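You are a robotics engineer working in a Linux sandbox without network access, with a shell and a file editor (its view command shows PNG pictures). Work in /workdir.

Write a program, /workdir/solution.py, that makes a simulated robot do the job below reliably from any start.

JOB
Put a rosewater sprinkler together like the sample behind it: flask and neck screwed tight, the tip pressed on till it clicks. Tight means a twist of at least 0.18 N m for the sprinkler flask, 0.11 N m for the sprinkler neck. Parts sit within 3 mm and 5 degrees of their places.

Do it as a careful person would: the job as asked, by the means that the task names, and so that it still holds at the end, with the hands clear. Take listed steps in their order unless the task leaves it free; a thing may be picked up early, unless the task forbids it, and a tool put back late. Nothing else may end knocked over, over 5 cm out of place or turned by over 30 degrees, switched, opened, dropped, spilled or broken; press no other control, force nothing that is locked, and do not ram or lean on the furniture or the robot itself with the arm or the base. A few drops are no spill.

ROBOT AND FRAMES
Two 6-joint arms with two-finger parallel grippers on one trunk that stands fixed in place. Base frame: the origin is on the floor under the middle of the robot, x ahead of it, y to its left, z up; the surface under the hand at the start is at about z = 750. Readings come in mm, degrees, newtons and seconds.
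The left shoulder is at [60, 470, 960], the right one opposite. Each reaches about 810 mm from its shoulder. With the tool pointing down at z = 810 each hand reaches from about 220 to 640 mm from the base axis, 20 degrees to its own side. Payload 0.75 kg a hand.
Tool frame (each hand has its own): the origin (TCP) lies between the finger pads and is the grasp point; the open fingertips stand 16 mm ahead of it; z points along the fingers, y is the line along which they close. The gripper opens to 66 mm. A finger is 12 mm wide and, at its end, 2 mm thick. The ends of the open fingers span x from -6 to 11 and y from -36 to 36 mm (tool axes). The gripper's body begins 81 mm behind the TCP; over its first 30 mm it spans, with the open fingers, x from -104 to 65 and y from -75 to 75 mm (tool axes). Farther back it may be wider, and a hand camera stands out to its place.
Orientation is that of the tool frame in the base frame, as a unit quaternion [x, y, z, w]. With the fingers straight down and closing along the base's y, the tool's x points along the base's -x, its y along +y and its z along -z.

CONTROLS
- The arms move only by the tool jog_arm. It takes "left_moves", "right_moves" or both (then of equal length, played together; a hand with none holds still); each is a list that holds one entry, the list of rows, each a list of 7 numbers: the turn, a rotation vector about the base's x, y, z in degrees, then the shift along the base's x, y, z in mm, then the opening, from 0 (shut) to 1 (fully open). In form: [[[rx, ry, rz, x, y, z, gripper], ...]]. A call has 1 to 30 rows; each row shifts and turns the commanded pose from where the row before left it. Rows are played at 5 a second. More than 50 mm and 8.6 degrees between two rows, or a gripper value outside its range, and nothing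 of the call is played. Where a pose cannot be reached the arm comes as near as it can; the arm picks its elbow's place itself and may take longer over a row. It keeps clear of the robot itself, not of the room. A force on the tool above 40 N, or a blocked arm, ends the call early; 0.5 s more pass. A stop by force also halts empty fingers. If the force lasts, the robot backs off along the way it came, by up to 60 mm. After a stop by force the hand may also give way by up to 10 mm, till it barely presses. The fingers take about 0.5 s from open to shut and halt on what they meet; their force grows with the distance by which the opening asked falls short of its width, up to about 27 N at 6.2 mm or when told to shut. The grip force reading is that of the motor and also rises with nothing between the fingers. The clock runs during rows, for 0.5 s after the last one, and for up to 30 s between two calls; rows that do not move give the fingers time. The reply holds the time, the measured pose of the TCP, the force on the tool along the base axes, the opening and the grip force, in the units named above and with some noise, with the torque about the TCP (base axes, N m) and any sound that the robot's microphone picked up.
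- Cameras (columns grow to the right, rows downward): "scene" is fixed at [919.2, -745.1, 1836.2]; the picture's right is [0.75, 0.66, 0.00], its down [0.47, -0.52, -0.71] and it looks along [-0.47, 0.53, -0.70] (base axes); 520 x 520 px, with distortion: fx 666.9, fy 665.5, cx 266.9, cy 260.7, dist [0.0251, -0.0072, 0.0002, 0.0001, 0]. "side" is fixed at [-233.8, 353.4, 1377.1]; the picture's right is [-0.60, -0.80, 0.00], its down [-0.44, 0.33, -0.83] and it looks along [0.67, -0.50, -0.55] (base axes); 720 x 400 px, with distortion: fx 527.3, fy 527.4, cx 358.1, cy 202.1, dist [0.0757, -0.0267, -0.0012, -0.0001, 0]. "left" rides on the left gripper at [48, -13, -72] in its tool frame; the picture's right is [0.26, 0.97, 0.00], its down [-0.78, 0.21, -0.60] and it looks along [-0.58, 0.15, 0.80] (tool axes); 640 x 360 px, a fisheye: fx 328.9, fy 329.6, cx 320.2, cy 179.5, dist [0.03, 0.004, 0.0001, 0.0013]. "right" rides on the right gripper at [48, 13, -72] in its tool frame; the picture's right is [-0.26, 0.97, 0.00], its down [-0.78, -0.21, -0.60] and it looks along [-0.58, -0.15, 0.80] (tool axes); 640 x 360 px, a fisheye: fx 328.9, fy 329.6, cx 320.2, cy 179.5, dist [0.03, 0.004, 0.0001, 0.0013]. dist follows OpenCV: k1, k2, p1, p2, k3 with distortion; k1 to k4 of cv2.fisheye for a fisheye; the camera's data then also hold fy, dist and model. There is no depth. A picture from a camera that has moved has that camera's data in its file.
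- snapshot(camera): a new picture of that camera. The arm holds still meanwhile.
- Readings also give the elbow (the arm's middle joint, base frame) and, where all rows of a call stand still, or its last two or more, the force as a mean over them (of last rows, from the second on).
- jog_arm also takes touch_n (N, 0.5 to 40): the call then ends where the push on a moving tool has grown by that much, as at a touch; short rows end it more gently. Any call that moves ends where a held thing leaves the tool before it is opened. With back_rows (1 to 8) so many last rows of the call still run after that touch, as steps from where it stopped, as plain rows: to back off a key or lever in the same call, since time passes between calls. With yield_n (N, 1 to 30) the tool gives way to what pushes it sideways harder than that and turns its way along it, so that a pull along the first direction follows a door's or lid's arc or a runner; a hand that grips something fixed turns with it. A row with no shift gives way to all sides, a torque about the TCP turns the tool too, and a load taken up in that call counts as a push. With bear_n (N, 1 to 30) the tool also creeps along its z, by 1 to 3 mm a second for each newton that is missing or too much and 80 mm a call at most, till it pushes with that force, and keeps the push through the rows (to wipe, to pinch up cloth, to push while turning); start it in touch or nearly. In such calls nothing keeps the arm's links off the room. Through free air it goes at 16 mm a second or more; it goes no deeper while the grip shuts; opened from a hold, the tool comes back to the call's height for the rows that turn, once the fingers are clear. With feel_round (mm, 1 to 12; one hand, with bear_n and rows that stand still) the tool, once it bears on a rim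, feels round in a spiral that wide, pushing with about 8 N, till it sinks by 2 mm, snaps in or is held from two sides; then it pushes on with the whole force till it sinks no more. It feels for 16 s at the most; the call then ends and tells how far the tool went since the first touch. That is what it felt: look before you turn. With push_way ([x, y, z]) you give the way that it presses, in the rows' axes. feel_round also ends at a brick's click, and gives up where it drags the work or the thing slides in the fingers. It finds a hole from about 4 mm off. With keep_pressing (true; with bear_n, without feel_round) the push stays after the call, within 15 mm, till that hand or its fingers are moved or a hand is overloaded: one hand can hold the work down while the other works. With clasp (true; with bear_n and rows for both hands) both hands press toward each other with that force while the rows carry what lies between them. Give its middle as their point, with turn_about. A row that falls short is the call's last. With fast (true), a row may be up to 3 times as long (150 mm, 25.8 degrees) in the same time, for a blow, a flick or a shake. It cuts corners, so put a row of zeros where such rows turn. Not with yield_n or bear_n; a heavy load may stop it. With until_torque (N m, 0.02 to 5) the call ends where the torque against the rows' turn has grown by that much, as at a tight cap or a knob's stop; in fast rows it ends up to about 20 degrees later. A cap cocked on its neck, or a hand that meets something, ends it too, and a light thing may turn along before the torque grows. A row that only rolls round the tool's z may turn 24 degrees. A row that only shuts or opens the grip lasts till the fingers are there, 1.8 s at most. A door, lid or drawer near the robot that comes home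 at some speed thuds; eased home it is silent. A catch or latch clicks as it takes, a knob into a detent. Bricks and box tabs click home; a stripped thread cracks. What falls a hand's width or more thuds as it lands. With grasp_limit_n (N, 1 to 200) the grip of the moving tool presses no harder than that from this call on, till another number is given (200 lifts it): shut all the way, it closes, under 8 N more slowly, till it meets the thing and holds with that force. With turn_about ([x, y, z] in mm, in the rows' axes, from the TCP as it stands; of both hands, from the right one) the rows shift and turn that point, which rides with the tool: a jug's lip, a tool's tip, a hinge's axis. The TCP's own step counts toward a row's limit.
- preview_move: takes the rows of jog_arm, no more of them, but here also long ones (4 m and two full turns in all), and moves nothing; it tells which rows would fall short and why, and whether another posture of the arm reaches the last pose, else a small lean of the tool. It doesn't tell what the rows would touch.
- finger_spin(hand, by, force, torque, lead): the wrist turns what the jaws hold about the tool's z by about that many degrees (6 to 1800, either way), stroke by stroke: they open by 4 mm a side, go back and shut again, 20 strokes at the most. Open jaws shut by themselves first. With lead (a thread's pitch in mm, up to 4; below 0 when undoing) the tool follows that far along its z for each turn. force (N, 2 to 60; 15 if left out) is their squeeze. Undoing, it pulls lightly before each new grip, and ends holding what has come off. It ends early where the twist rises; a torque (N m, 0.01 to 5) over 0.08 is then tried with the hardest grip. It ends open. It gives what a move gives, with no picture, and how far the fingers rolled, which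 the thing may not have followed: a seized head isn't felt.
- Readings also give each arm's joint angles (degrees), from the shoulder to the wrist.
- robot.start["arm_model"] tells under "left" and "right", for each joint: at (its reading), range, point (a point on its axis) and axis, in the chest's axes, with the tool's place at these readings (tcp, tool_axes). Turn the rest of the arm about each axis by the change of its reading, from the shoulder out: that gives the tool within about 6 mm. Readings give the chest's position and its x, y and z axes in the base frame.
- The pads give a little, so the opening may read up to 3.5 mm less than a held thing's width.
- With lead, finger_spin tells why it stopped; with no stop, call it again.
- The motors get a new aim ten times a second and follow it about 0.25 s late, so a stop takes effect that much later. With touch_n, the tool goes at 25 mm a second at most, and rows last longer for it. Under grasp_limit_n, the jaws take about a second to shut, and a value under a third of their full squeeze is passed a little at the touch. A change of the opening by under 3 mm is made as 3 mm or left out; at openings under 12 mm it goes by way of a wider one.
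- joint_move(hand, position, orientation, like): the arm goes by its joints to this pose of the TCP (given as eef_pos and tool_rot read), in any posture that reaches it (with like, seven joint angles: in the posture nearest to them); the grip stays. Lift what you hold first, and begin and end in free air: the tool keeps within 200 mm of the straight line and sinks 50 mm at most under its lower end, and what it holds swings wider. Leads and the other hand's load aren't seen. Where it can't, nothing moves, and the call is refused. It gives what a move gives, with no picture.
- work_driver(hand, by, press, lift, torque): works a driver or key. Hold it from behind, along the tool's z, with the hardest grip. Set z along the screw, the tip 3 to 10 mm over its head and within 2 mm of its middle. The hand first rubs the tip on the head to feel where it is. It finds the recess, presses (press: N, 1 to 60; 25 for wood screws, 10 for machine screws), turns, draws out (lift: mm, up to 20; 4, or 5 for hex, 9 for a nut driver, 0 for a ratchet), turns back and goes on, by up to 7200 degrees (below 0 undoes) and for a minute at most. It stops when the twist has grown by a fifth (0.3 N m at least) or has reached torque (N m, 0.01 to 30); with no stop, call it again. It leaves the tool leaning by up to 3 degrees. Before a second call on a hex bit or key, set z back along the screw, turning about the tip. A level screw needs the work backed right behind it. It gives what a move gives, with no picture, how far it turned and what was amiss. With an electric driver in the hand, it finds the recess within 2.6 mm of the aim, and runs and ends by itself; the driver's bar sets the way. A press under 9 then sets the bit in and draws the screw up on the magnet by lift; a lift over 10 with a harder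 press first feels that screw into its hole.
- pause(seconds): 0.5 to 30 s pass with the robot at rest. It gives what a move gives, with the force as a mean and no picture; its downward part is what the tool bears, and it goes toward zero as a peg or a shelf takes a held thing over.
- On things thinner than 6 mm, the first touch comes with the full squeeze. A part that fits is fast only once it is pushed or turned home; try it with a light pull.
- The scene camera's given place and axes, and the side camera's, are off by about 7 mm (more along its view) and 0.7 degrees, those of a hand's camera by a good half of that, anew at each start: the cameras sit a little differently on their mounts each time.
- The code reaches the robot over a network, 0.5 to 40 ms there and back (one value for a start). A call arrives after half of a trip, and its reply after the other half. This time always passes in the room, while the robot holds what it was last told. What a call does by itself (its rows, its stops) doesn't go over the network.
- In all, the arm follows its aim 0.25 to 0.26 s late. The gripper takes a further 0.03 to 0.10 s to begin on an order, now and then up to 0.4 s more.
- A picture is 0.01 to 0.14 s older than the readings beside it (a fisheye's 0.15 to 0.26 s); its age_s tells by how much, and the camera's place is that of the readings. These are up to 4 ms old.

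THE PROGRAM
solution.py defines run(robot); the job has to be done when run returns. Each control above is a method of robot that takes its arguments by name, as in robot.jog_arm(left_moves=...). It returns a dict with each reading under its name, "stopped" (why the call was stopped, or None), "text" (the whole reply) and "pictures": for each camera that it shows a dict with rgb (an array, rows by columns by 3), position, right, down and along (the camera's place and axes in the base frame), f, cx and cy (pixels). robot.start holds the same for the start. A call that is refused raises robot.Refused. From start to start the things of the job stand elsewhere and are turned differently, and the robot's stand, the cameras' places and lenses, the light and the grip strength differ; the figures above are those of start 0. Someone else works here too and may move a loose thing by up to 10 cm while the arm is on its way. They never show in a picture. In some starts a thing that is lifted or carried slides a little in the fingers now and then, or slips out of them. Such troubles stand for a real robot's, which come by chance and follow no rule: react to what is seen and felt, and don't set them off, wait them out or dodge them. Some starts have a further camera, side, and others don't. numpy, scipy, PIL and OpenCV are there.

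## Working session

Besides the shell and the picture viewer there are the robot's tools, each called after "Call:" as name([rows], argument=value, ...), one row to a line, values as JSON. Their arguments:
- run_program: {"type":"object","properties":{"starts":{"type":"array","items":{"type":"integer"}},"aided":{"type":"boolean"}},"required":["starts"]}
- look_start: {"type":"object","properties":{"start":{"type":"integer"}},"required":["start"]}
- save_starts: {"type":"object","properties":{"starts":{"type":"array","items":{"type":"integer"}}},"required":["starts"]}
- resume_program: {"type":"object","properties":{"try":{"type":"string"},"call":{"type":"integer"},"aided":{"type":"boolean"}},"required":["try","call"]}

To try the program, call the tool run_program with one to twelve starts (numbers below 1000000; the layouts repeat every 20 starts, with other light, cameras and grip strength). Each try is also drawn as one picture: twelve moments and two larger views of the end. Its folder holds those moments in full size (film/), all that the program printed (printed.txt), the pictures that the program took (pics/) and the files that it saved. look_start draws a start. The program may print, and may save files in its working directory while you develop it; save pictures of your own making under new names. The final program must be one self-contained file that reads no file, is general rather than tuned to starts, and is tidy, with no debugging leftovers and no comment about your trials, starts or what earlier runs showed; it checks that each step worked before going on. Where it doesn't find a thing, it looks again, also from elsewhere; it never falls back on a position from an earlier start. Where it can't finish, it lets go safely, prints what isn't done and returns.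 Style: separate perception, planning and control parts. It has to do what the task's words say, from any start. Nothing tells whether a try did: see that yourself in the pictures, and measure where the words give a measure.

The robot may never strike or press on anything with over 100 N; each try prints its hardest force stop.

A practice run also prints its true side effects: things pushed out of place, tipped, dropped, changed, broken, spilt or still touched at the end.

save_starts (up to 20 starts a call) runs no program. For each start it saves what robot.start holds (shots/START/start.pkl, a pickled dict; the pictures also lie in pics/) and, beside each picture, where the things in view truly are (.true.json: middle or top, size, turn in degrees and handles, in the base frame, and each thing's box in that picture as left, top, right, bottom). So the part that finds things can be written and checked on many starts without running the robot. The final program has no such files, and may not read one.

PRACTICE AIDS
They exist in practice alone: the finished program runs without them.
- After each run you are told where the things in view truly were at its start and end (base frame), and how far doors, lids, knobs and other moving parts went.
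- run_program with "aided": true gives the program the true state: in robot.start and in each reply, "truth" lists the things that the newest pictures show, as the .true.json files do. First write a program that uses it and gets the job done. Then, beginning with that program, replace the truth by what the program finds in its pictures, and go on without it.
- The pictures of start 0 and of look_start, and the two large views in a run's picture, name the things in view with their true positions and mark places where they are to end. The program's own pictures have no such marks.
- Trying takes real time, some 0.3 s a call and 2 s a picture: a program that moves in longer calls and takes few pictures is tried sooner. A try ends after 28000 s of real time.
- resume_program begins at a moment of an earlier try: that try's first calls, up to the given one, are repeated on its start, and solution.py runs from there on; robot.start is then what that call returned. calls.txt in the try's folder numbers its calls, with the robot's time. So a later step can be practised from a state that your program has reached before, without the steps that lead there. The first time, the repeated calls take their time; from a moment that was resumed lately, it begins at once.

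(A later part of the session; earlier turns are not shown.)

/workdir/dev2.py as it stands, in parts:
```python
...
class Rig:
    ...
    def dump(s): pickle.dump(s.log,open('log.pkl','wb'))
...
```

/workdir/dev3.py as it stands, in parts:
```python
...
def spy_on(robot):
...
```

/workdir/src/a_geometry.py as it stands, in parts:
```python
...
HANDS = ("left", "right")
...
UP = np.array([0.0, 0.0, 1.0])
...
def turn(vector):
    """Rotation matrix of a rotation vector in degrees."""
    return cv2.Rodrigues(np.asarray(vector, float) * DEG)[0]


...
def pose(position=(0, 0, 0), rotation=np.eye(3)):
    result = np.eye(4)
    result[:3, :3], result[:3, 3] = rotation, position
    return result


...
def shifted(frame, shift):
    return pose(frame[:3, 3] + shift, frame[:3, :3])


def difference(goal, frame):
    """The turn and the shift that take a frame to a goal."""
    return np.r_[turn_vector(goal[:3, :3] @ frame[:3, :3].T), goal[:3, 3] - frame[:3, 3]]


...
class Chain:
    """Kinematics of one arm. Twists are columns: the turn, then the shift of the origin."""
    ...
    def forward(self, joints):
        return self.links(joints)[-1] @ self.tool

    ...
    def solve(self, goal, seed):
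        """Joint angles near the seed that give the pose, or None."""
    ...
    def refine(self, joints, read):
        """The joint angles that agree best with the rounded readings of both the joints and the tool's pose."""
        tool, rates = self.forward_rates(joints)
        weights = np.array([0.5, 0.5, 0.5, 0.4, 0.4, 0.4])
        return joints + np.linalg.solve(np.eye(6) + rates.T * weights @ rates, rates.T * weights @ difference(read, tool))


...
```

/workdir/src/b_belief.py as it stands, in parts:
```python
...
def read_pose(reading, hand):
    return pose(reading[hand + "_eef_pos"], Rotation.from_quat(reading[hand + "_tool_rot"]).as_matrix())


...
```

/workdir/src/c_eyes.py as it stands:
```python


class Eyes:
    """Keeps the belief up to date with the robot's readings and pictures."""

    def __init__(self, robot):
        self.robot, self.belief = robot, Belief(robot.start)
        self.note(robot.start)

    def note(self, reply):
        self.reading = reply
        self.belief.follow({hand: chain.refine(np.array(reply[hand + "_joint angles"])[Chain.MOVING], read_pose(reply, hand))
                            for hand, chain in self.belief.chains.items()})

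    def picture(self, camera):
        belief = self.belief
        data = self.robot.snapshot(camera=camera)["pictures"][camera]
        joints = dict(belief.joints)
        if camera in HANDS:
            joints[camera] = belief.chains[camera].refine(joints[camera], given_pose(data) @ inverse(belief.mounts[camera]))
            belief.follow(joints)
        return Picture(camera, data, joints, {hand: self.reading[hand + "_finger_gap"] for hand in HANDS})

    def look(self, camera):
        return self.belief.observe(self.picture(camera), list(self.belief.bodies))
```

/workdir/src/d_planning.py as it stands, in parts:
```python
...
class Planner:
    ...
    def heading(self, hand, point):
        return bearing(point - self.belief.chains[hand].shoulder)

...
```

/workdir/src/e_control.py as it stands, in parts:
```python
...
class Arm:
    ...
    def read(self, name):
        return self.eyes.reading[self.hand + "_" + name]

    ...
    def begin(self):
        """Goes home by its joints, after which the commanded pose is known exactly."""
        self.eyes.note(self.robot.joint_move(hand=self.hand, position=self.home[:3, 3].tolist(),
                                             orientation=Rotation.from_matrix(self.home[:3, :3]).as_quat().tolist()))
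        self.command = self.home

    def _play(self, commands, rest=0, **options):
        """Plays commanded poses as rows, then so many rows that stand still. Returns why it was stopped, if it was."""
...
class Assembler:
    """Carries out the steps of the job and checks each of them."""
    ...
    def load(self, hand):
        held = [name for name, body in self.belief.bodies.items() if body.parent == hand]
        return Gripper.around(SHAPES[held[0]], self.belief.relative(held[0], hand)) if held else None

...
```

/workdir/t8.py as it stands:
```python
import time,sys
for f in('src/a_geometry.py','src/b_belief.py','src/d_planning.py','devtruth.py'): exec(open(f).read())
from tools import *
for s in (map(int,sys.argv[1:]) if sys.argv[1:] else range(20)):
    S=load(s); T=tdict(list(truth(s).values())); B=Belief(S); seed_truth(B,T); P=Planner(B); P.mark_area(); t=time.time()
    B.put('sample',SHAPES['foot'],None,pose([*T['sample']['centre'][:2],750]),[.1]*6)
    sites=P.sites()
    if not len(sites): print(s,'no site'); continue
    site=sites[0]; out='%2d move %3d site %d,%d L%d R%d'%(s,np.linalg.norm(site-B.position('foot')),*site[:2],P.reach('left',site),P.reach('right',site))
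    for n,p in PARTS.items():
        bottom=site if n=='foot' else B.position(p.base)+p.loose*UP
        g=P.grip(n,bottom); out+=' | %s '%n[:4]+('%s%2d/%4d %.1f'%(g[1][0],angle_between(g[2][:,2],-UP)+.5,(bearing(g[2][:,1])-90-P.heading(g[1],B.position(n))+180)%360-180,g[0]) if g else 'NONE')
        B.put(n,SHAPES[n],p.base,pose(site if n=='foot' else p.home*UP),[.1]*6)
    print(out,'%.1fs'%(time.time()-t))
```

View /workdir/v/a.png

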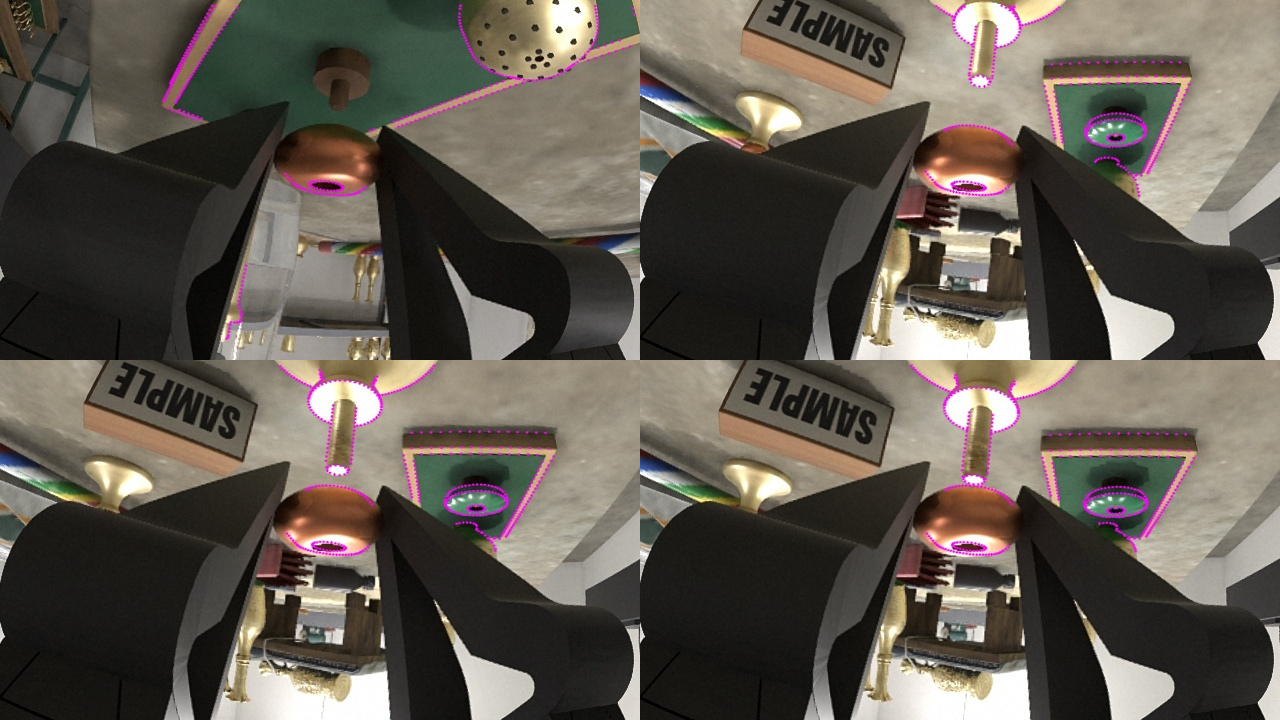

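```bash
cd /workdir && cat > jc.py <<'E'
import pickle,sys
exec(open('/workdir/src/a_geometry.py').read()); exec(open('/workdir/src/b_belief.py').read())
np.set_printoptions(precision=2,suppress=True,linewidth=220)
L=pickle.load(open('/workdir/runs/%s/log.pkl'%sys.argv[1],'rb')); a,b=int(sys.argv[2]),int(sys.argv[3])
S=L[0][2]; C={h:Chain(S,h) for h in HANDS}; cmd={h:read_pose(S,h) for h in HANDS}; prev={h:C[h].zero for h in HANDS}; pc=dict(prev)
for i,(n,k,r) in enumerate(L):
    if n=='joint_move': cmd[k['hand']]=pose(k['position'],Rotation.from_quat(k['orientation']).as_matrix()); hs=[k['hand']]
    elif n=='jog_arm':
        hs=[h for h in HANDS if h+'_moves' in k]
        for h in hs:
            for row in k[h+'_moves'][0]: cmd[h]=pose(cmd[h][:3,3]+row[3:6],turn(row[:3])@cmd[h][:3,:3])
            if r['stopped'] and 'measured one' in r['text']: cmd[h]=read_pose(r,h)
    else: continue
    for h in hs:
        q=C[h].refine(np.array(r[h+'_joint angles'])[Chain.MOVING],read_pose(r,h)); qc=C[h].solve(cmd[h],q)
        if qc is None: qc=q*np.nan
        if a<=i<b: print(i,h[0],'%2d'%len(k.get(h+'_moves',[[]])[0]),'q',q,'dcmd',(qc-pc[h])[:5],'dq',(q-prev[h])[:5],'cmd-q',(qc-q)[:5],'z %.1f'%r[h+'_eef_pos'][2],r[h+'_force'],'j3',r[h+'_joint angles'][2])
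        prev[h]=q; pc[h]=qc
E
python jc.py 023_start4 0 43
```

```text
1 l  0 q [ 42.13 -18.51 106.21  -0.    93.18   2.2 ] dcmd [-12.68 -48.23  39.17  -0.02   8.14] dq [-12.39 -47.12  39.08  -0.02   7.96] cmd-q [-0.29 -1.1   0.09  0.01  0.18] z 1075.5 [3.5, -3.2, 1.8] j3 0.0
2 r  0 q [ 41.79 -18.84 106.31  -0.08  93.05   2.11] dcmd [  0.38 -29.97  26.34   0.01   2.77] dq [  0.33 -29.22  26.37  -0.08   2.46] cmd-q [ 0.04 -0.75 -0.03  0.09  0.31] z 1076.5 [4.0, 4.7, 2.0] j3 0.0
3 l 21 q [42.82 16.04 83.67 -0.01 80.66 -1.51] dcmd [  1.25  35.51 -23.52  -0.   -12.79] dq [  0.69  34.55 -22.54  -0.   -12.52] cmd-q [ 0.27 -0.14 -0.89  0.01 -0.09] z 981.3 [-4.9, 5.2, -0.8] j3 0.0
5 l 23 q [ 38.11   5.84 107.67   1.79  49.1  -43.49] dcmd [ -5.16 -11.79  25.03   1.9  -31.65] dq [ -4.71 -10.2   24.     1.8  -31.56] cmd-q [-0.18 -1.74  0.13  0.1  -0.18] z 942.0 [5.6, -5.3, -0.8] j3 0.0
7 l 29 q [48.45 22.35 83.66 -0.93 72.56 37.68] dcmd [ 10.44  17.86 -24.97  -2.67  23.87] dq [ 10.34  16.51 -24.01  -2.73  23.46] cmd-q [-0.09 -0.38 -0.84  0.16  0.23] z 932.2 [-5.5, 6.2, -1.4] j3 0.0
9 l 30 q [ 43.62   5.66 123.58   0.63  23.6   -1.59] dcmd [ -5.22 -17.64  40.63   2.39 -49.41] dq [ -4.83 -16.69  39.92   1.56 -48.96] cmd-q [-0.48 -1.34 -0.13  0.99 -0.22] z 885.0 [5.2, -4.9, -1.6] j3 0.0
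10 l  3 q [ 43.09   5.2  124.81   1.91  22.01  -4.39] dcmd [-0.17 -0.53  1.34  0.08 -1.64] dq [-0.53 -0.47  1.23  1.29 -1.59] cmd-q [-0.12 -1.4  -0.02 -0.22 -0.27] z 884.0 [4.5, -5.3, -2.0] j3 0.0
12 l 27 q [ 42.71 -21.26 107.77  -1.19  90.49   2.18] dcmd [ -0.34 -25.47 -18.24  -2.92  68.98] dq [ -0.38 -26.45 -17.04  -3.11  68.47] cmd-q [-0.08 -0.42 -1.22 -0.04  0.23] z 1079.8 [0.3, -1.4, -4.2] j3 0.0
13 r 15 q [41.97  5.5  98.82 -0.09 76.22 -1.98] dcmd [  0.24  24.94  -8.8    0.06 -16.95] dq [  0.18  24.34  -7.49  -0.01 -16.83] cmd-q [ 0.11 -0.15 -1.33  0.16  0.19] z 978.8 [-5.6, -4.2, -1.2] j3 0.0
15 r 24 q [ 48.82  -6.92 123.07  -1.12  47.22  41.86] dcmd [  7.1  -13.51  25.64  -1.45 -29.44] dq [  6.85 -12.42  24.25  -1.03 -29.  ] cmd-q [ 0.36 -1.24  0.06 -0.26 -0.26] z 941.3 [4.6, 4.5, 1.4] j3 0.0
17 r 30 q [ 38.57  15.69  94.3   -0.18  70.4  -38.68] dcmd [-10.76  23.39 -29.55   1.36  23.48] dq [-10.25  22.6  -28.77   0.94  23.18] cmd-q [-0.16 -0.46 -0.72  0.16  0.04] z 930.3 [-5.6, -3.7, -1.9] j3 0.0
18 r  1 q [ 38.57  15.69  94.28  -0.18  70.4  -38.68] dcmd [-0.  0. -0.  0.  0.] dq [ 0.    0.   -0.02  0.   -0.01] cmd-q [-0.16 -0.46 -0.7   0.16  0.04] z 930.4 [-6.0, -3.8, -2.4] j3 0.0
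20 r 30 q [ 41.32  -3.21 136.21   4.02  20.82  -5.19] dcmd [  2.86 -18.25  42.32   3.57 -49.79] dq [  2.74 -18.89  41.93   4.2  -49.58] cmd-q [-0.04  0.19 -0.31 -0.47 -0.17] z 879.0 [0.0, 1.1, 3.0] j3 0.0
21 r  2 q [ 41.24  -3.11 136.3    4.23  20.62  -5.37] dcmd [ 0.  0. -0. -0.  0.] dq [-0.07  0.09  0.09  0.21 -0.2 ] cmd-q [ 0.03  0.1  -0.4  -0.68  0.03] z 878.3 [0.4, 1.9, 3.2] j3 0.0
23 r  4 q [ 41.18  -3.07 136.48   4.51  20.42  -5.78] dcmd [ 0. -0.  0. -0. -0.] dq [-0.06  0.05  0.18  0.28 -0.2 ] cmd-q [ 0.09  0.05 -0.58 -0.96  0.23] z 877.4 [0.4, 0.8, 2.8] j3 0.0
24 r 30 q [ 44.26  27.61  85.51   1.81  53.13 -20.81] dcmd [  3.25  30.7  -52.01  -1.92  33.23] dq [  3.07  30.68 -50.97  -2.7   32.71] cmd-q [ 0.27  0.07 -1.62 -0.18  0.76] z 886.4 [-6.7, -5.3, -0.1] j3 0.0
25 r 30 q [ 47.55  58.91  32.89  -0.49  86.86 -36.12] dcmd [  3.18  30.73 -51.82  -2.19  33.19] dq [  3.29  31.3  -52.61  -2.3   33.73] cmd-q [ 0.16 -0.5  -0.83 -0.07  0.22] z 854.6 [-10.4, -11.8, -0.8] j3 0.0
26 r  5 q [ 47.87  62.89  26.08  -0.88  91.08 -37.49] dcmd [ 0.32  3.07 -5.18 -0.22  3.32] dq [ 0.32  3.98 -6.82 -0.39  4.23] cmd-q [ 0.16 -1.41  0.8   0.1  -0.68] z 849.2 [-3.6, -3.5, 0.2] j3 0.0
28 r  5 q [ 47.89  62.01  36.44  -0.11  81.92 -38.31] dcmd [-0.36 -0.7   7.22  0.76 -7.43] dq [ 0.02 -0.88 10.36  0.77 -9.16] cmd-q [-0.23 -1.23 -2.33  0.09  1.04] z 804.2 [2.4, 2.2, -3.0] j3 0.0
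30 r  3 q [ 47.87  61.96  34.88  -0.29  81.89 -38.31] dcmd [-0.11  1.14 -1.6  -0.13 -0.56] dq [-0.02 -0.05 -1.56 -0.18 -0.03] cmd-q [-0.31 -0.04 -2.37  0.14  0.52] z 812.9 [-8.2, -9.0, 1.2] j3 0.0
32 r  4 q [ 47.75  62.72  34.3   -0.07  81.09 -38.59] dcmd [-0.03  0.79  0.78  0.18 -1.  ] dq [-0.12  0.76 -0.57  0.22 -0.8 ] cmd-q [-0.22 -0.02 -1.01  0.09  0.32] z 808.1 [0.7, 0.2, 3.0] j3 0.0
33 r  3 q [ 47.72  63.1   34.49  -0.07  81.   -38.59] dcmd [ 0.23  0.23  0.27 -0.11 -0.11] dq [-0.02  0.38  0.18  0.01 -0.09] cmd-q [ 0.03 -0.17 -0.92 -0.02  0.3 ] z 803.2 [-3.6, -5.5, 1.3] j3 0.0
34 r  2 q [ 47.73  63.47  34.63  -0.06  80.85 -38.59] dcmd [ 0.07  0.1   0.21 -0.01 -0.08] dq [ 0.01  0.37  0.15  0.01 -0.15] cmd-q [ 0.09 -0.44 -0.86 -0.05  0.38] z 798.6 [-10.2, -11.7, 0.8] j3 0.0
35 r  1 q [ 47.73  63.58  33.59  -0.2   81.68 -38.59] dcmd [ 0.   -1.73  0.16 -0.02  0.01] dq [-0.    0.12 -1.04 -0.15  0.83] cmd-q [ 0.1  -2.29  0.34  0.09 -0.45] z 802.8 [-3.1, -4.5, -2.1] j3 0.0
36 r  2 q [ 47.73  63.57  34.64  -0.19  81.07 -38.58] dcmd [ 0.03 -0.07  0.52  0.14 -0.3 ] dq [ 0.01 -0.02  1.05  0.01 -0.62] cmd-q [ 0.12 -2.34 -0.19  0.21 -0.13] z 797.5 [12.1, 13.8, -3.6] j3 0.0
37 r  4 q [ 47.74  63.55  34.68   0.04  81.21 -38.56] dcmd [-0.  0. -0.  0.  0.] dq [ 0.01 -0.02  0.03  0.22  0.14] cmd-q [ 0.11 -2.32 -0.22 -0.02 -0.27] z 797.5 [0.3, 1.8, 0.3] j3 0.0
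39 r  8 q [ 47.73  63.31  31.9    0.09  85.4  -38.57] dcmd [-0.14 -1.32 -2.79  0.1   4.07] dq [-0.01 -0.24 -2.77  0.05  4.19] cmd-q [-0.02 -3.4  -0.24  0.03 -0.4 ] z 814.4 [-1.0, -1.5, -9.3] j3 0.0
41 r 29 q [ 48.94  63.36  34.31  -0.11  86.33 -32.8 ] dcmd [ 1.24  3.43  2.69 -0.27  1.3 ] dq [ 1.21  0.06  2.4  -0.2   0.93] cmd-q [ 0.02 -0.02  0.04 -0.04 -0.03] z 801.8 [-4.9, -6.1, -2.8] j3 0.0
```

```bash
cd /workdir && export OMP_NUM_THREADS=1; python t8.py; python jc.py 023_start0 0 60
```

```text
 0 move  55 site 364,30 L534 R585 | foot l 0/ -40 0.3 | bead l36/   0 5.9 | flas l 0/ -40 0.3 | coll l 0/   0 0.0 | neck r12/ -40 2.5 | tip r20/   0 1.3 2.0s
 1 move  98 site 365,30 L535 R586 | foot r12/   0 1.2 | bead r12/ -80 2.4 | flas l 0/ -40 0.3 | coll l 0/   0 0.0 | neck r12/   0 2.2 | tip l20/  20 1.7 0.9s
 2 move 137 site 323,57 L489 R589 | foot l 0/ -40 0.5 | bead r12/ -80 2.4 | flas l 0/ -40 0.3 | coll l 0/   0 0.0 | neck r12/   0 2.5 | tip l12/  60 1.5 1.6s
 3 move 110 site 319,-40 L572 R501 | foot r 0/  60 0.5 | bead r12/ -80 3.2 | flas l 0/   0 0.0 | coll l 0/  40 0.3 | neck r 0/  40 0.3 | tip r 0/ -20 2.3 1.2s
 4 move  96 site 365,-33 L588 R532 | foot r 0/  40 0.3 | bead r12/ -80 2.4 | flas l12/   0 1.8 | coll l12/   0 0.9 | neck r 0/  20 0.4 | tip r 0/ -40 0.3 0.6s
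 5 move  34 site 406,-41 L617 R551 | foot r 0/   0 0.0 | bead r12/ -80 2.5 | flas l12/  20 2.2 | coll l12/   0 0.8 | neck r 0/  40 0.3 | tip r28/  60 3.3 1.5s
 6 move 105 site 319,59 L485 R590 | foot l 0/ -20 2.0 | bead l20/ -20 3.5 | flas l 0/   0 2.2 | coll l 0/   0 0.6 | neck r12/   0 2.8 | tip r20/   0 1.3 3.8s
 7 move 113 site 298,69 L465 R589 | foot l 0/ -39 0.3 | bead l20/   0 1.6 | flas l 0/ -20 0.2 | coll l 0/  20 0.2 | neck r12/ -40 2.6 | tip l 0/   0 0.0 1.0s
 8 move 160 site 421,-54 L636 R551 | foot l28/   0 1.9 | bead r12/ -80 2.0 | flas l20/  20 3.0 | coll l20/   0 1.3 | neck r 0/  80 0.7 | tip r20/  80 3.1 1.5s
 9 move   0 site 402,141 L474 R699 | foot l 0/ -20 0.3 | bead l12/ -20 1.4 | flas l 0/  20 0.6 | coll l 0/  40 0.5 | neck l28/   0 2.9 | tip l 0/ -40 0.3 0.4s
10 move  94 site 362,-30 L584 R533 | foot l12/   0 1.3 | bead r12/ -80 2.5 | flas l 0/ -20 0.2 | coll l12/   0 0.8 | neck r 0/  40 0.3 | tip r 0/ -20 0.2 0.6s
11 move  82 site 382,99 L491 R653 | foot l 0/ -60 0.6 | bead l20/ -20 2.2 | flas l 0/ -40 0.3 | coll l 0/  40 0.3 | neck l36/   0 3.4 | tip l12/  60 1.5 1.2s
12 move   0 site 447,109 L529 R696 | foot l 0/ -40 0.7 | bead l20/   0 1.3 | flas l 0/   0 0.3 | coll l12/  20 1.2 | neck l36/   0 3.4 | tip l 0/   0 0.0 0.8s
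13 move  90 site 318,61 L484 R590 | foot l 0/   0 0.0 | bead l20/ -20 1.7 | flas l 0/ -40 0.3 | coll l 0/ -20 0.2 | neck r12/ -60 3.1 | tip r20/   0 1.3 1.3s
14 move 105 site 407,-61 L635 R536 | foot r12/  40 1.3 | bead r12/ -80 2.5 | flas l20/   0 3.0 | coll l20/   0 1.5 | neck r 0/  40 0.4 | tip r12/ -20 1.3 1.4s
15 move 105 site 339,117 L450 R650 | foot l 0/ -40 0.3 | bead l12/   0 1.1 | flas l 0/ -20 0.2 | coll l 0/   0 0.0 | neck l28/   0 2.9 | tip l 0/  80 2.9 1.4s
16 move  82 site 383,94 L495 R650 | foot l 0/ -60 0.5 | bead l20/ -20 1.7 | flas l 0/ -40 0.3 | coll l 0/ 120 1.0 | neck l36/   0 3.4 | tip l12/  60 1.6 1.2s
17 move 153 site 366,-31 L587 R534 | foot l12/ -20 1.2 | bead NONE | flas l12/  20 2.4 | coll l12/   0 0.8 | neck r 0/  20 0.2 | tip r 0/  20 0.2 1.2s
18 move  77 site 351,-42 L589 R517 | foot r 0/  40 0.3 | bead r12/ -80 2.4 | flas l12/  20 2.4 | coll l12/   0 1.0 | neck r 0/  60 0.5 | tip r 0/ -20 0.2 0.7s
19 move 131 site 325,55 L492 R588 | foot l 0/ -60 0.7 | bead l20/ -20 3.1 | flas l 0/ -40 0.5 | coll l 0/ -20 0.4 | neck r12/ -60 2.7 | tip l12/  60 1.5 2.4s
1 l  0 q [ 41.93 -18.6  106.21  -0.01  93.58   2.1 ] dcmd [-18.09 -30.08  33.73  -0.19  -4.54] dq [-17.96 -29.13  33.67  -0.2   -4.28] cmd-q [-0.13 -0.95  0.06  0.02 -0.26] z 1076.1 [3.8, -3.5, 4.1] j3 0.0
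2 r  0 q [ 42.1  -18.65 106.32  -0.13  93.51   2.2 ] dcmd [-11.53 -43.09  44.74  -0.07  -2.53] dq [-11.24 -42.13  44.73  -0.2   -2.34] cmd-q [-0.29 -0.95  0.01  0.13 -0.19] z 1075.8 [3.2, 3.8, 3.7] j3 0.0
3 l 15 q [39.92  4.33 99.7  -0.01 76.6  -2.32] dcmd [ -1.93  23.82  -7.38  -0.03 -17.24] dq [ -2.02  22.94  -6.51  -0.   -16.98] cmd-q [-0.04 -0.06 -0.81 -0.02 -0.52] z 982.1 [-5.9, 4.2, -1.4] j3 0.0
5 l 23 q [ 33.21  -5.3  120.67   3.61  48.29 -43.88] dcmd [ -7.06 -10.56  21.6    4.12 -27.98] dq [ -6.71  -9.63  20.96   3.63 -28.31] cmd-q [-0.39 -0.99 -0.18  0.47 -0.19] z 944.3 [4.8, -2.8, -0.5] j3 0.0
7 l 28 q [ 45.11  11.42 100.39   0.9   68.58  39.31] dcmd [ 12.44  17.68 -21.29  -3.19  20.97] dq [ 11.9   16.72 -20.27  -2.71  20.3 ] cmd-q [ 0.16 -0.03 -1.19 -0.01  0.49] z 931.0 [-3.6, 4.9, -1.6] j3 0.0
9 l 30 q [ 39.13  -4.38 136.53   4.22  21.93  -3.89] dcmd [ -6.16 -16.81  37.37   3.45 -47.68] dq [ -5.98 -15.8   36.13   3.32 -46.65] cmd-q [-0.03 -1.03  0.04  0.13 -0.54] z 882.9 [5.3, -3.7, -1.8] j3 0.0
10 l  1 q [ 39.15  -4.4  136.56   4.08  21.89  -3.82] dcmd [ 0. -0. -0. -0.  0.] dq [ 0.02 -0.02  0.04 -0.14 -0.04] cmd-q [-0.04 -1.01  0.01  0.27 -0.5 ] z 882.9 [5.0, -3.0, -0.2] j3 0.0
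12 l 29 q [ 42.19 -19.97 106.74   0.69  92.28   3.77] dcmd [  3.22 -15.37 -30.89  -3.76  71.46] dq [  3.04 -15.57 -29.82  -3.39  70.39] cmd-q [ 0.14 -0.8  -1.06 -0.1   0.57] z 1079.5 [1.2, -0.3, -4.0] j3 0.0
13 r 20 q [48.97 10.69 91.44  0.   78.32 -1.71] dcmd [  7.13  30.13 -15.79   0.08 -15.15] dq [  6.87  29.34 -14.89   0.13 -15.2 ] cmd-q [-0.03 -0.17 -0.89  0.08 -0.14] z 981.0 [-3.8, -5.3, -0.5] j3 0.0
15 r 26 q [ 56.68  -1.46 117.11  -4.46  47.09  44.21] dcmd [  7.91 -13.4   26.84  -4.95 -31.73] dq [  7.71 -12.15  25.67  -4.46 -31.23] cmd-q [ 0.17 -1.42  0.28 -0.41 -0.63] z 941.2 [4.1, 5.1, -0.2] j3 0.0
17 r 30 q [ 46.76  20.4   86.92  -3.62  71.42 -36.09] dcmd [-10.09  23.06 -31.27   1.12  25.07] dq [ -9.93  21.86 -30.19   0.84  24.34] cmd-q [ 0.01 -0.21 -0.79 -0.13  0.1 ] z 931.8 [-4.6, -5.0, -1.7] j3 0.0
18 r  2 q [ 46.76  20.4   86.9   -3.62  71.41 -36.09] dcmd [ 0.  0. -0.  0.  0.] dq [-0.    0.   -0.02 -0.   -0.01] cmd-q [ 0.01 -0.21 -0.77 -0.13  0.11] z 931.9 [-5.1, -5.2, -0.3] j3 0.0
20 r 30 q [ 49.89  -1.5  128.34  -0.48  25.74  -1.38] dcmd [  3.36 -22.82  42.4    2.35 -46.58] dq [  3.14 -21.9   41.44   3.14 -45.67] cmd-q [ 0.23 -1.13  0.18 -0.92 -0.8 ] z 904.3 [3.9, 5.2, -0.8] j3 0.0
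21 r  3 q [ 49.88   1.73 130.21  -0.71  20.99  -1.11] dcmd [-0.14  4.46  1.5   0.4  -4.26] dq [-0.01  3.23  1.87 -0.23 -4.75] cmd-q [ 0.1   0.09 -0.18 -0.29 -0.3 ] z 879.7 [1.1, 0.4, 4.1] j3 0.0
23 r 29 q [ 43.63 -20.08 106.14  -4.19  91.41   6.2 ] dcmd [ -6.35 -22.75 -24.81  -3.22  70.9 ] dq [ -6.25 -21.81 -24.07  -3.48  70.42] cmd-q [-0.   -0.84 -0.93 -0.03  0.18] z 1083.8 [-0.3, 1.0, -3.3] j3 0.0
24 l  4 q [ 42.35 -20.34 106.3    0.49  92.68   4.01] dcmd [-0.  0. -0. -0.  0.] dq [ 0.16 -0.36 -0.44 -0.2   0.4 ] cmd-q [-0.02 -0.44 -0.62  0.1   0.17] z 1083.4 [0.3, 0.8, -0.9] j3 0.0
25 l 30 q [56.5  26.41 69.78  0.61 63.88  3.09] dcmd [ 14.27  46.74 -36.67  -0.12 -29.46] dq [ 14.15  46.75 -36.52   0.12 -28.81] cmd-q [ 0.09 -0.44 -0.77 -0.14 -0.48] z 982.1 [-4.6, 7.2, -1.2] j3 0.0
26 l 24 q [66.97 60.27 42.33  0.12 42.75  2.9 ] dcmd [ 10.33  33.35 -26.65  -0.01 -21.58] dq [ 10.47  33.86 -27.45  -0.49 -21.13] cmd-q [-0.04 -0.96  0.03  0.33 -0.93] z 827.3 [-5.2, 12.7, 1.7] j3 0.0
28 l  4 q [66.15 61.82 44.11  0.82 37.5   2.01] dcmd [-0.89  1.65  2.13  0.37 -5.03] dq [-0.83  1.54  1.78  0.69 -5.25] cmd-q [-0.11 -0.85  0.38  0.01 -0.71] z 806.5 [-2.2, 4.4, 1.8] j3 0.0
30 l  4 q [66.29 63.07 44.09  0.61 36.31  2.49] dcmd [ 0.41  1.21  0.25 -0.29 -1.61] dq [ 0.14  1.25 -0.01 -0.21 -1.18] cmd-q [ 0.15 -0.89  0.64 -0.07 -1.13] z 793.8 [-1.1, 3.2, 2.2] j3 0.0
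32 l  2 q [66.29 63.61 44.18  0.4  35.07  2.41] dcmd [ 0.01  0.64  0.11  0.09 -0.81] dq [ 0.    0.54  0.09 -0.21 -1.24] cmd-q [ 0.16 -0.8   0.67  0.23 -0.71] z 789.1 [2.0, -1.6, 2.0] j3 0.0
33 l  1 q [66.29 63.62 44.2   0.39 35.09  2.37] dcmd [ 0.02 -0.34  0.08  0.08  0.35] dq [-0.    0.01  0.02 -0.01  0.02] cmd-q [ 0.19 -1.15  0.72  0.33 -0.37] z 788.8 [1.4, -1.4, 0.7] j3 0.0
34 l  1 q [66.41 63.63 44.62  0.59 35.11  1.99] dcmd [ 0.02 -0.13  0.07  0.09  0.05] dq [0.12 0.01 0.42 0.2  0.01] cmd-q [ 0.09 -1.29  0.37  0.21 -0.34] z 785.7 [-1.0, 2.5, -0.1] j3 0.0
35 l  1 q [66.4  63.63 44.35  0.49 35.57  2.28] dcmd [-0.31 -0.11 -0.48 -0.02  0.04] dq [-0.01 -0.   -0.26 -0.1   0.47] cmd-q [-0.21 -1.4   0.16  0.29 -0.77] z 786.6 [-4.5, 9.6, 0.1] j3 0.0
36 l  1 q [66.41 63.62 44.63  0.49 34.81  2.28] dcmd [-0.02  0.08  0.34  0.06 -0.42] dq [ 0.01 -0.01  0.28  0.   -0.76] cmd-q [-0.24 -1.31  0.22  0.35 -0.42] z 786.3 [2.7, -6.9, -0.4] j3 0.0
37 l  4 q [66.36 63.61 44.81  0.6  34.72  2.  ] dcmd [-0. -0.  0. -0. -0.] dq [-0.05 -0.01  0.18  0.11 -0.09] cmd-q [-0.19 -1.3   0.04  0.24 -0.33] z 785.4 [-0.5, 1.5, 0.5] j3 0.0
39 l  8 q [66.28 61.38 45.2   0.91 37.12  1.3 ] dcmd [ 0.18 -3.72  0.02 -0.05  2.3 ] dq [-0.08 -2.23  0.39  0.31  2.39] cmd-q [ 0.07 -2.79 -0.33 -0.12 -0.43] z 804.9 [3.8, -9.4, -5.2] j3 0.0
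41 l 30 q [ 61.96  57.63  42.   -30.1   91.21 106.7 ] dcmd [ -4.46  -2.    -2.82 -31.26  54.85] dq [ -4.32  -3.75  -3.19 -31.01  54.09] cmd-q [-0.08 -1.04  0.05 -0.37  0.32] z 850.5 [-0.2, -0.8, 0.7] j3 0.0
42 l  5 q [ 61.79  57.72  43.25 -32.18  93.73 115.18] dcmd [-0.17  0.56  0.89 -2.11  2.37] dq [-0.17  0.1   1.24 -2.08  2.53] cmd-q [-0.08 -0.57 -0.31 -0.41  0.17] z 849.6 [1.2, -4.0, 0.6] j3 0.0
44 l  5 q [ 61.81  60.72  40.56 -33.24  95.35 115.65] dcmd [ 0.29  2.85 -2.74 -1.08  1.62] dq [ 0.02  2.99 -2.68 -1.05  1.62] cmd-q [ 0.19 -0.72 -0.37 -0.43  0.17] z 836.6 [-5.7, 13.0, 0.1] j3 0.0
46 l  5 q [ 61.96  61.4   40.06 -33.5   95.75 115.39] dcmd [ 0.11  0.89 -0.83 -0.16  0.52] dq [ 0.15  0.68 -0.51 -0.27  0.4 ] cmd-q [ 0.14 -0.5  -0.69 -0.32  0.3 ] z 833.3 [-4.3, 8.3, 1.0] j3 0.0
48 l  1 q [ 61.96  61.97  39.56 -33.51  95.77 115.39] dcmd [ 0.04  0.47 -0.44 -0.11  0.15] dq [-0.01  0.57 -0.5  -0.    0.03] cmd-q [ 0.19 -0.61 -0.63 -0.43  0.43] z 830.1 [-5.2, 8.2, 0.9] j3 0.0
49 l  2 q [ 61.95  62.02  39.82 -33.5   95.31 115.7 ] dcmd [ 0.02  0.26  0.36  0.03 -0.51] dq [-0.    0.05  0.25  0.01 -0.46] cmd-q [ 0.21 -0.4  -0.52 -0.41  0.38] z 828.1 [1.8, -2.9, 1.5] j3 0.0
50 l  2 q [ 62.01  62.01  39.88 -33.49  95.27 115.69] dcmd [-0.    0.17 -0.23  0.    0.11] dq [ 0.06 -0.    0.07  0.   -0.04] cmd-q [ 0.15 -0.23 -0.82 -0.41  0.53] z 827.8 [-2.6, 4.5, 1.8] j3 0.0
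51 l  2 q [ 62.06  62.17  39.87 -33.6   95.27 115.76] dcmd [-0.15  0.25  0.51  0.44 -0.4 ] dq [ 0.05  0.16 -0.01 -0.11 -0.  ] cmd-q [-0.04 -0.13 -0.3   0.14  0.13] z 826.6 [-3.6, 7.5, 5.9] j3 0.0
52 l  2 q [ 62.05  62.59  39.07 -33.62  95.79 115.81] dcmd [-0.13 -0.13 -0.47 -0.32  0.24] dq [-0.01  0.42 -0.8  -0.02  0.51] cmd-q [-0.17 -0.68  0.03 -0.16 -0.15] z 826.6 [-8.3, 12.9, 3.6] j3 0.0
53 l  2 q [ 62.14  62.63  39.38 -33.78  95.67 115.92] dcmd [-0.    0.23  0.5   0.32 -0.36] dq [ 0.09  0.04  0.31 -0.16 -0.12] cmd-q [-0.26 -0.49  0.22  0.31 -0.39] z 825.1 [-0.3, -4.1, 5.4] j3 0.0
54 l  2 q [ 62.1   62.61  39.69 -33.52  95.3  115.91] dcmd [-0.   -0.74 -0.07 -0.32 -0.06] dq [-0.04 -0.02  0.31  0.26 -0.37] cmd-q [-0.22 -1.21 -0.16 -0.26 -0.09] z 823.1 [-1.2, 1.8, -0.9] j3 0.0
55 l  2 q [ 62.07  62.69  39.65 -33.53  95.14 115.9 ] dcmd [-0.    0.81  0.04 -0.07 -0.19] dq [-0.03  0.08 -0.05 -0.01 -0.16] cmd-q [-0.19 -0.48 -0.07 -0.33 -0.12] z 822.4 [-1.1, 0.9, 5.1] j3 0.0
56 l  4 q [ 62.16  63.1   39.02 -33.82  95.53 116.31] dcmd [-0.    0.51  0.16  0.42 -0.36] dq [ 0.09  0.41 -0.63 -0.29  0.39] cmd-q [-0.28 -0.37  0.73  0.38 -0.87] z 822.2 [0.8, -5.1, 9.9] j3 0.0
57 l  4 q [ 62.22  63.11  39.08 -33.92  95.27 116.39] dcmd [-0.    0.25  0.1   0.31 -0.1 ] dq [ 0.06  0.01  0.06 -0.1  -0.26] cmd-q [-0.34 -0.13  0.77  0.79 -0.71] z 821.8 [0.6, -4.4, 12.1] j3 0.0
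58 l  4 q [ 62.22  62.92  39.5  -33.93  94.7  116.36] dcmd [-0.    0.26  0.11  0.32 -0.11] dq [ 0.   -0.19  0.43 -0.   -0.57] cmd-q [-0.35  0.32  0.45  1.12 -0.25] z 821.2 [2.6, -9.4, 15.0] j3 0.0
59 l  9 q [ 62.09  61.09  39.48 -33.83  96.27 115.28] dcmd [-0.   -4.26 -1.41 -1.13  2.63] dq [-0.14 -1.83 -0.03  0.1   1.57] cmd-q [-0.22 -2.11 -0.94 -0.11  0.81] z 839.7 [8.6, -13.6, -4.1] j3 0.0
```

```bash
cd /workdir && cat mk.sh && cat > e12.py <<'E'
def run(robot):
    R=spy_on(robot); A=Assembler(R); B=A.belief; P=A.planner
    try:
        arm=A.arms['right']; arm.begin(); A.arms['left'].begin(); ch=arm.chain
        for q in ([40,35,36,0,105,0],[40,12,80,0,88,0]):
            q=np.array(q,float); q[4]=180-q[1]-q[2]; T=ch.forward(q); print('pose',T[:3,3],T[:3,2])
            A.eyes.note(R.joint_move(hand='right',position=T[:3,3].tolist(),orientation=Rotation.from_matrix(T[:3,:3]).as_quat().tolist())); arm.command=T
            rad=turn(UP*P.heading('right',T[:3,3]))
            def step(tag,shifts,roll=0):
                cmds=[]; c=arm.command
                for s in shifts: c=shifted(c,rad@np.array(s,float))@pose(rotation=turn(UP*roll)); cmds.append(c)
                arm._play(cmds); qc=ch.solve(arm.command,arm.joints); d=difference(ch.forward(arm.joints),arm.command)
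                print('%-10s'%tag,'cmd-q',qc-arm.joints,'miss',rad.T@d[3:],rad.T@d[:3])
            for i in range(4): step('zero',[[0,0,0]])
            for i in range(8): step('tiny',[[0,0,.01*(-1)**i]])
            for i in range(6): step('roll',[[0,0,0]],5*(-1)**i)
            for i in range(8): step('0.3',[[0,0,.3*(-1)**i]])
            for i in range(8): step('1',[[0,0,1*(-1)**i]])
            for i in range(8): step('loop 3',[[0,0,3],[0,0,-3]])
            for i in range(8): step('loop 20',[[0,0,20],[0,0,0],[0,0,-10],[0,0,-10]])
            for i in range(8): step('loop 20s',[[0,0,20],[0,0,0]]+[[0,0,-2]]*10)
            for i in range(8): step('loop 20z',[[0,0,20],[0,0,0],[0,0,-10],[0,0,-10]]+[[0,0,0]]*6)
    finally: pickle.dump(R.log,open('log.pkl','wb'))
E
./mk.sh src/a_geometry.py src/b_belief.py src/c_eyes.py src/d_planning.py src/e_control.py devtruth.py dev3.py e12.py
```

```text
#!/bin/bash
cat "$@" > /workdir/solution.py
```

Call:
run_program(starts=[4])

```text
start 4: the program ran to its end; ended at 180 s after 136 calls; force stops 0; side effects: none; picture: runs/024_start4/film.png
truly, at the start (base frame, mm): sprinkler foot middle [462.0, -33.0, 783.0], turned 68.0 degrees; copper bead middle [350.0, -215.0, 777.0], turned 111.0 degrees; green petal collar middle [382.0, 145.0, 775.0], turned 57.0 degrees; sprinkler flask middle [432.0, 221.0, 808.0], turned 57.0 degrees; sprinkler neck middle [372.0, -270.0, 811.0], turned 111.0 degrees; pierced sprinkler tip middle [328.0, -159.0, 776.0], turned 111.0 degrees; small peg board middle [407.0, 183.0, 764.0], turned -123.0 degrees; sample sign middle [527.0, 163.0, 769.0], turned -95.0 degrees; long peg board middle [350.0, -215.0, 764.0], turned -69.0 degrees; water jug middle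 [400.0, -450.0, 855.0], turned -70.0 degrees; sample sprinkler middle [670.0, 55.0, 879.0], turned 70.0 degrees; white paper wrapper middle [721.0, 172.0, 751.0], its own corners [[725.0, 147.0, 750.0], [744.0, 182.0, 750.0], [717.0, 197.0, 750.0], [699.0, 161.0, 750.0]], 100% lying open
truly, at the end (base frame, mm): sprinkler foot middle [462.0, -33.0, 783.0], turned 68.0 degrees; copper bead middle [350.0, -215.0, 777.0], turned 111.0 degrees; green petal collar middle [382.0, 145.0, 775.0], turned 57.0 degrees; sprinkler flask middle [432.0, 221.0, 808.0], turned 57.0 degrees; sprinkler neck middle [372.0, -270.0, 811.0], turned 111.0 degrees; pierced sprinkler tip middle [328.0, -159.0, 776.0], turned 111.0 degrees; long peg board middle [350.0, -215.0, 764.0], turned -69.0 degrees; water jug middle [400.0, -450.0, 855.0], turned -70.0 degrees; small peg board middle [407.0, 183.0, 764.0], turned -123.0 degrees; sample sprinkler middle [670.0, 55.0, 879.0], turned 70.0 degrees; sample sign middle [527.0, 163.0, 769.0], turned -95.0 degrees
     cmd-q [-0.06 -1.01 -0.54  0.09 -0.13 -0.22] miss [ -1.33   0.11 -10.18] [-0.09  1.68 -0.16]
loop 20    cmd-q [-0.03 -1.04 -0.08  0.09  0.04 -0.21] miss [ 1.05 -0.09 -8.07] [-0.09  1.08 -0.17]
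loop 20    cmd-q [-0.12 -1.   -0.25  0.09 -0.17 -0.3 ] miss [-0.36  0.57 -8.59] [-0.1   1.41 -0.18]
loop 20    cmd-q [-0.12 -0.97 -0.26  0.1  -0.08 -0.3 ] miss [-0.12  0.52 -8.5 ] [-0.11  1.32 -0.18]
loop 20    cmd-q [-0.1  -0.95  0.25  0.1  -0.31 -0.3 ] miss [ 0.95  0.4  -5.71] [-0.11  1.02 -0.19]
loop 20    cmd-q [-0.12 -0.93 -0.11  0.11 -0.26 -0.3 ] miss [-0.22  0.5  -7.41] [-0.11  1.3  -0.18]
loop 20    cmd-q [-0.1  -0.93  0.45  0.08 -0.5  -0.3 ] miss [ 1.05  0.48 -4.46] [-0.08  0.98 -0.19]
loop 20    cmd-q [-0.1  -0.92  0.21  0.1  -0.3  -0.3 ] miss [ 0.81  0.39 -5.69] [-0.11  1.02 -0.19]
loop 20    cmd-q [-0.12 -0.94  0.06  0.09 -0.21 -0.31] miss [ 0.6   0.58 -6.57] [-0.1   1.08 -0.18]
loop 20s   cmd-q [-0.12 -0.92 -0.03  0.08 -0.21 -0.3 ] miss [ 0.24  0.62 -6.88] [-0.09  1.16 -0.18]
loop 20s   cmd-q [-0.11 -0.89 -0.26  0.09  0.01 -0.3 ] miss [ 0.09  0.47 -7.9 ] [-0.09  1.14 -0.19]
loop 20s   cmd-q [-0.1  -0.88 -0.1   0.09 -0.13 -0.3 ] miss [ 0.19  0.41 -7.  ] [-0.09  1.12 -0.19]
loop 20s   cmd-q [-0.09 -0.89 -0.1   0.11 -0.1  -0.29] miss [ 0.34  0.28 -7.08] [-0.11  1.09 -0.2 ]
loop 20s   cmd-q [-0.1  -0.81 -0.01  0.1  -0.21 -0.3 ] miss [ 0.18  0.41 -5.99] [-0.11  1.03 -0.19]
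loop 20s   cmd-q [-0.09 -0.81  0.08  0.09 -0.21 -0.29] miss [ 0.55  0.37 -5.48] [-0.09  0.93 -0.2 ]
loop 20s   cmd-q [-0.1  -0.79 -0.1   0.11 -0.13 -0.3 ] miss [ 0.12  0.33 -6.3 ] [-0.11  1.01 -0.2 ]
loop 20s   cmd-q [-0.09 -0.79 -0.13  0.09 -0.09 -0.29] miss [ 0.14  0.34 -6.47] [-0.09  1.01 -0.2 ]
loop 20z   cmd-q [-0.08 -0.76 -0.87  0.08  0.1  -0.22] miss [ -2.01   0.29 -10.1 ] [-0.09  1.53 -0.14]
loop 20z   cmd-q [-0.03 -0.73 -0.28  0.09 -0.04 -0.21] miss [-0.33 -0.08 -6.81] [-0.09  1.05 -0.17]
loop 20z   cmd-q [-0.02 -0.71 -0.36  0.09  0.02 -0.22] miss [-0.43 -0.15 -7.09] [-0.09  1.05 -0.19]
loop 20z   cmd-q [-0.04 -0.71  0.08  0.08 -0.2  -0.21] miss [ 0.43  0.05 -4.78] [-0.08  0.83 -0.17]
loop 20z   cmd-q [-0.05 -0.73  0.13  0.07 -0.25 -0.21] miss [ 0.47  0.13 -4.67] [-0.07  0.85 -0.16]
loop 20z   cmd-q [-0.05 -0.71 -0.54  0.07  0.07 -0.21] miss [-0.92  0.14 -7.98] [-0.07  1.17 -0.16]
loop 20z   cmd-q [-0.03 -0.71 -0.21  0.09 -0.12 -0.21] miss [-0.34 -0.08 -6.29] [-0.09  1.03 -0.17]
loop 20z   cmd-q [-0.07 -0.7  -0.53  0.07  0.07 -0.19] miss [-0.93  0.29 -7.88] [-0.07  1.16 -0.11]
```

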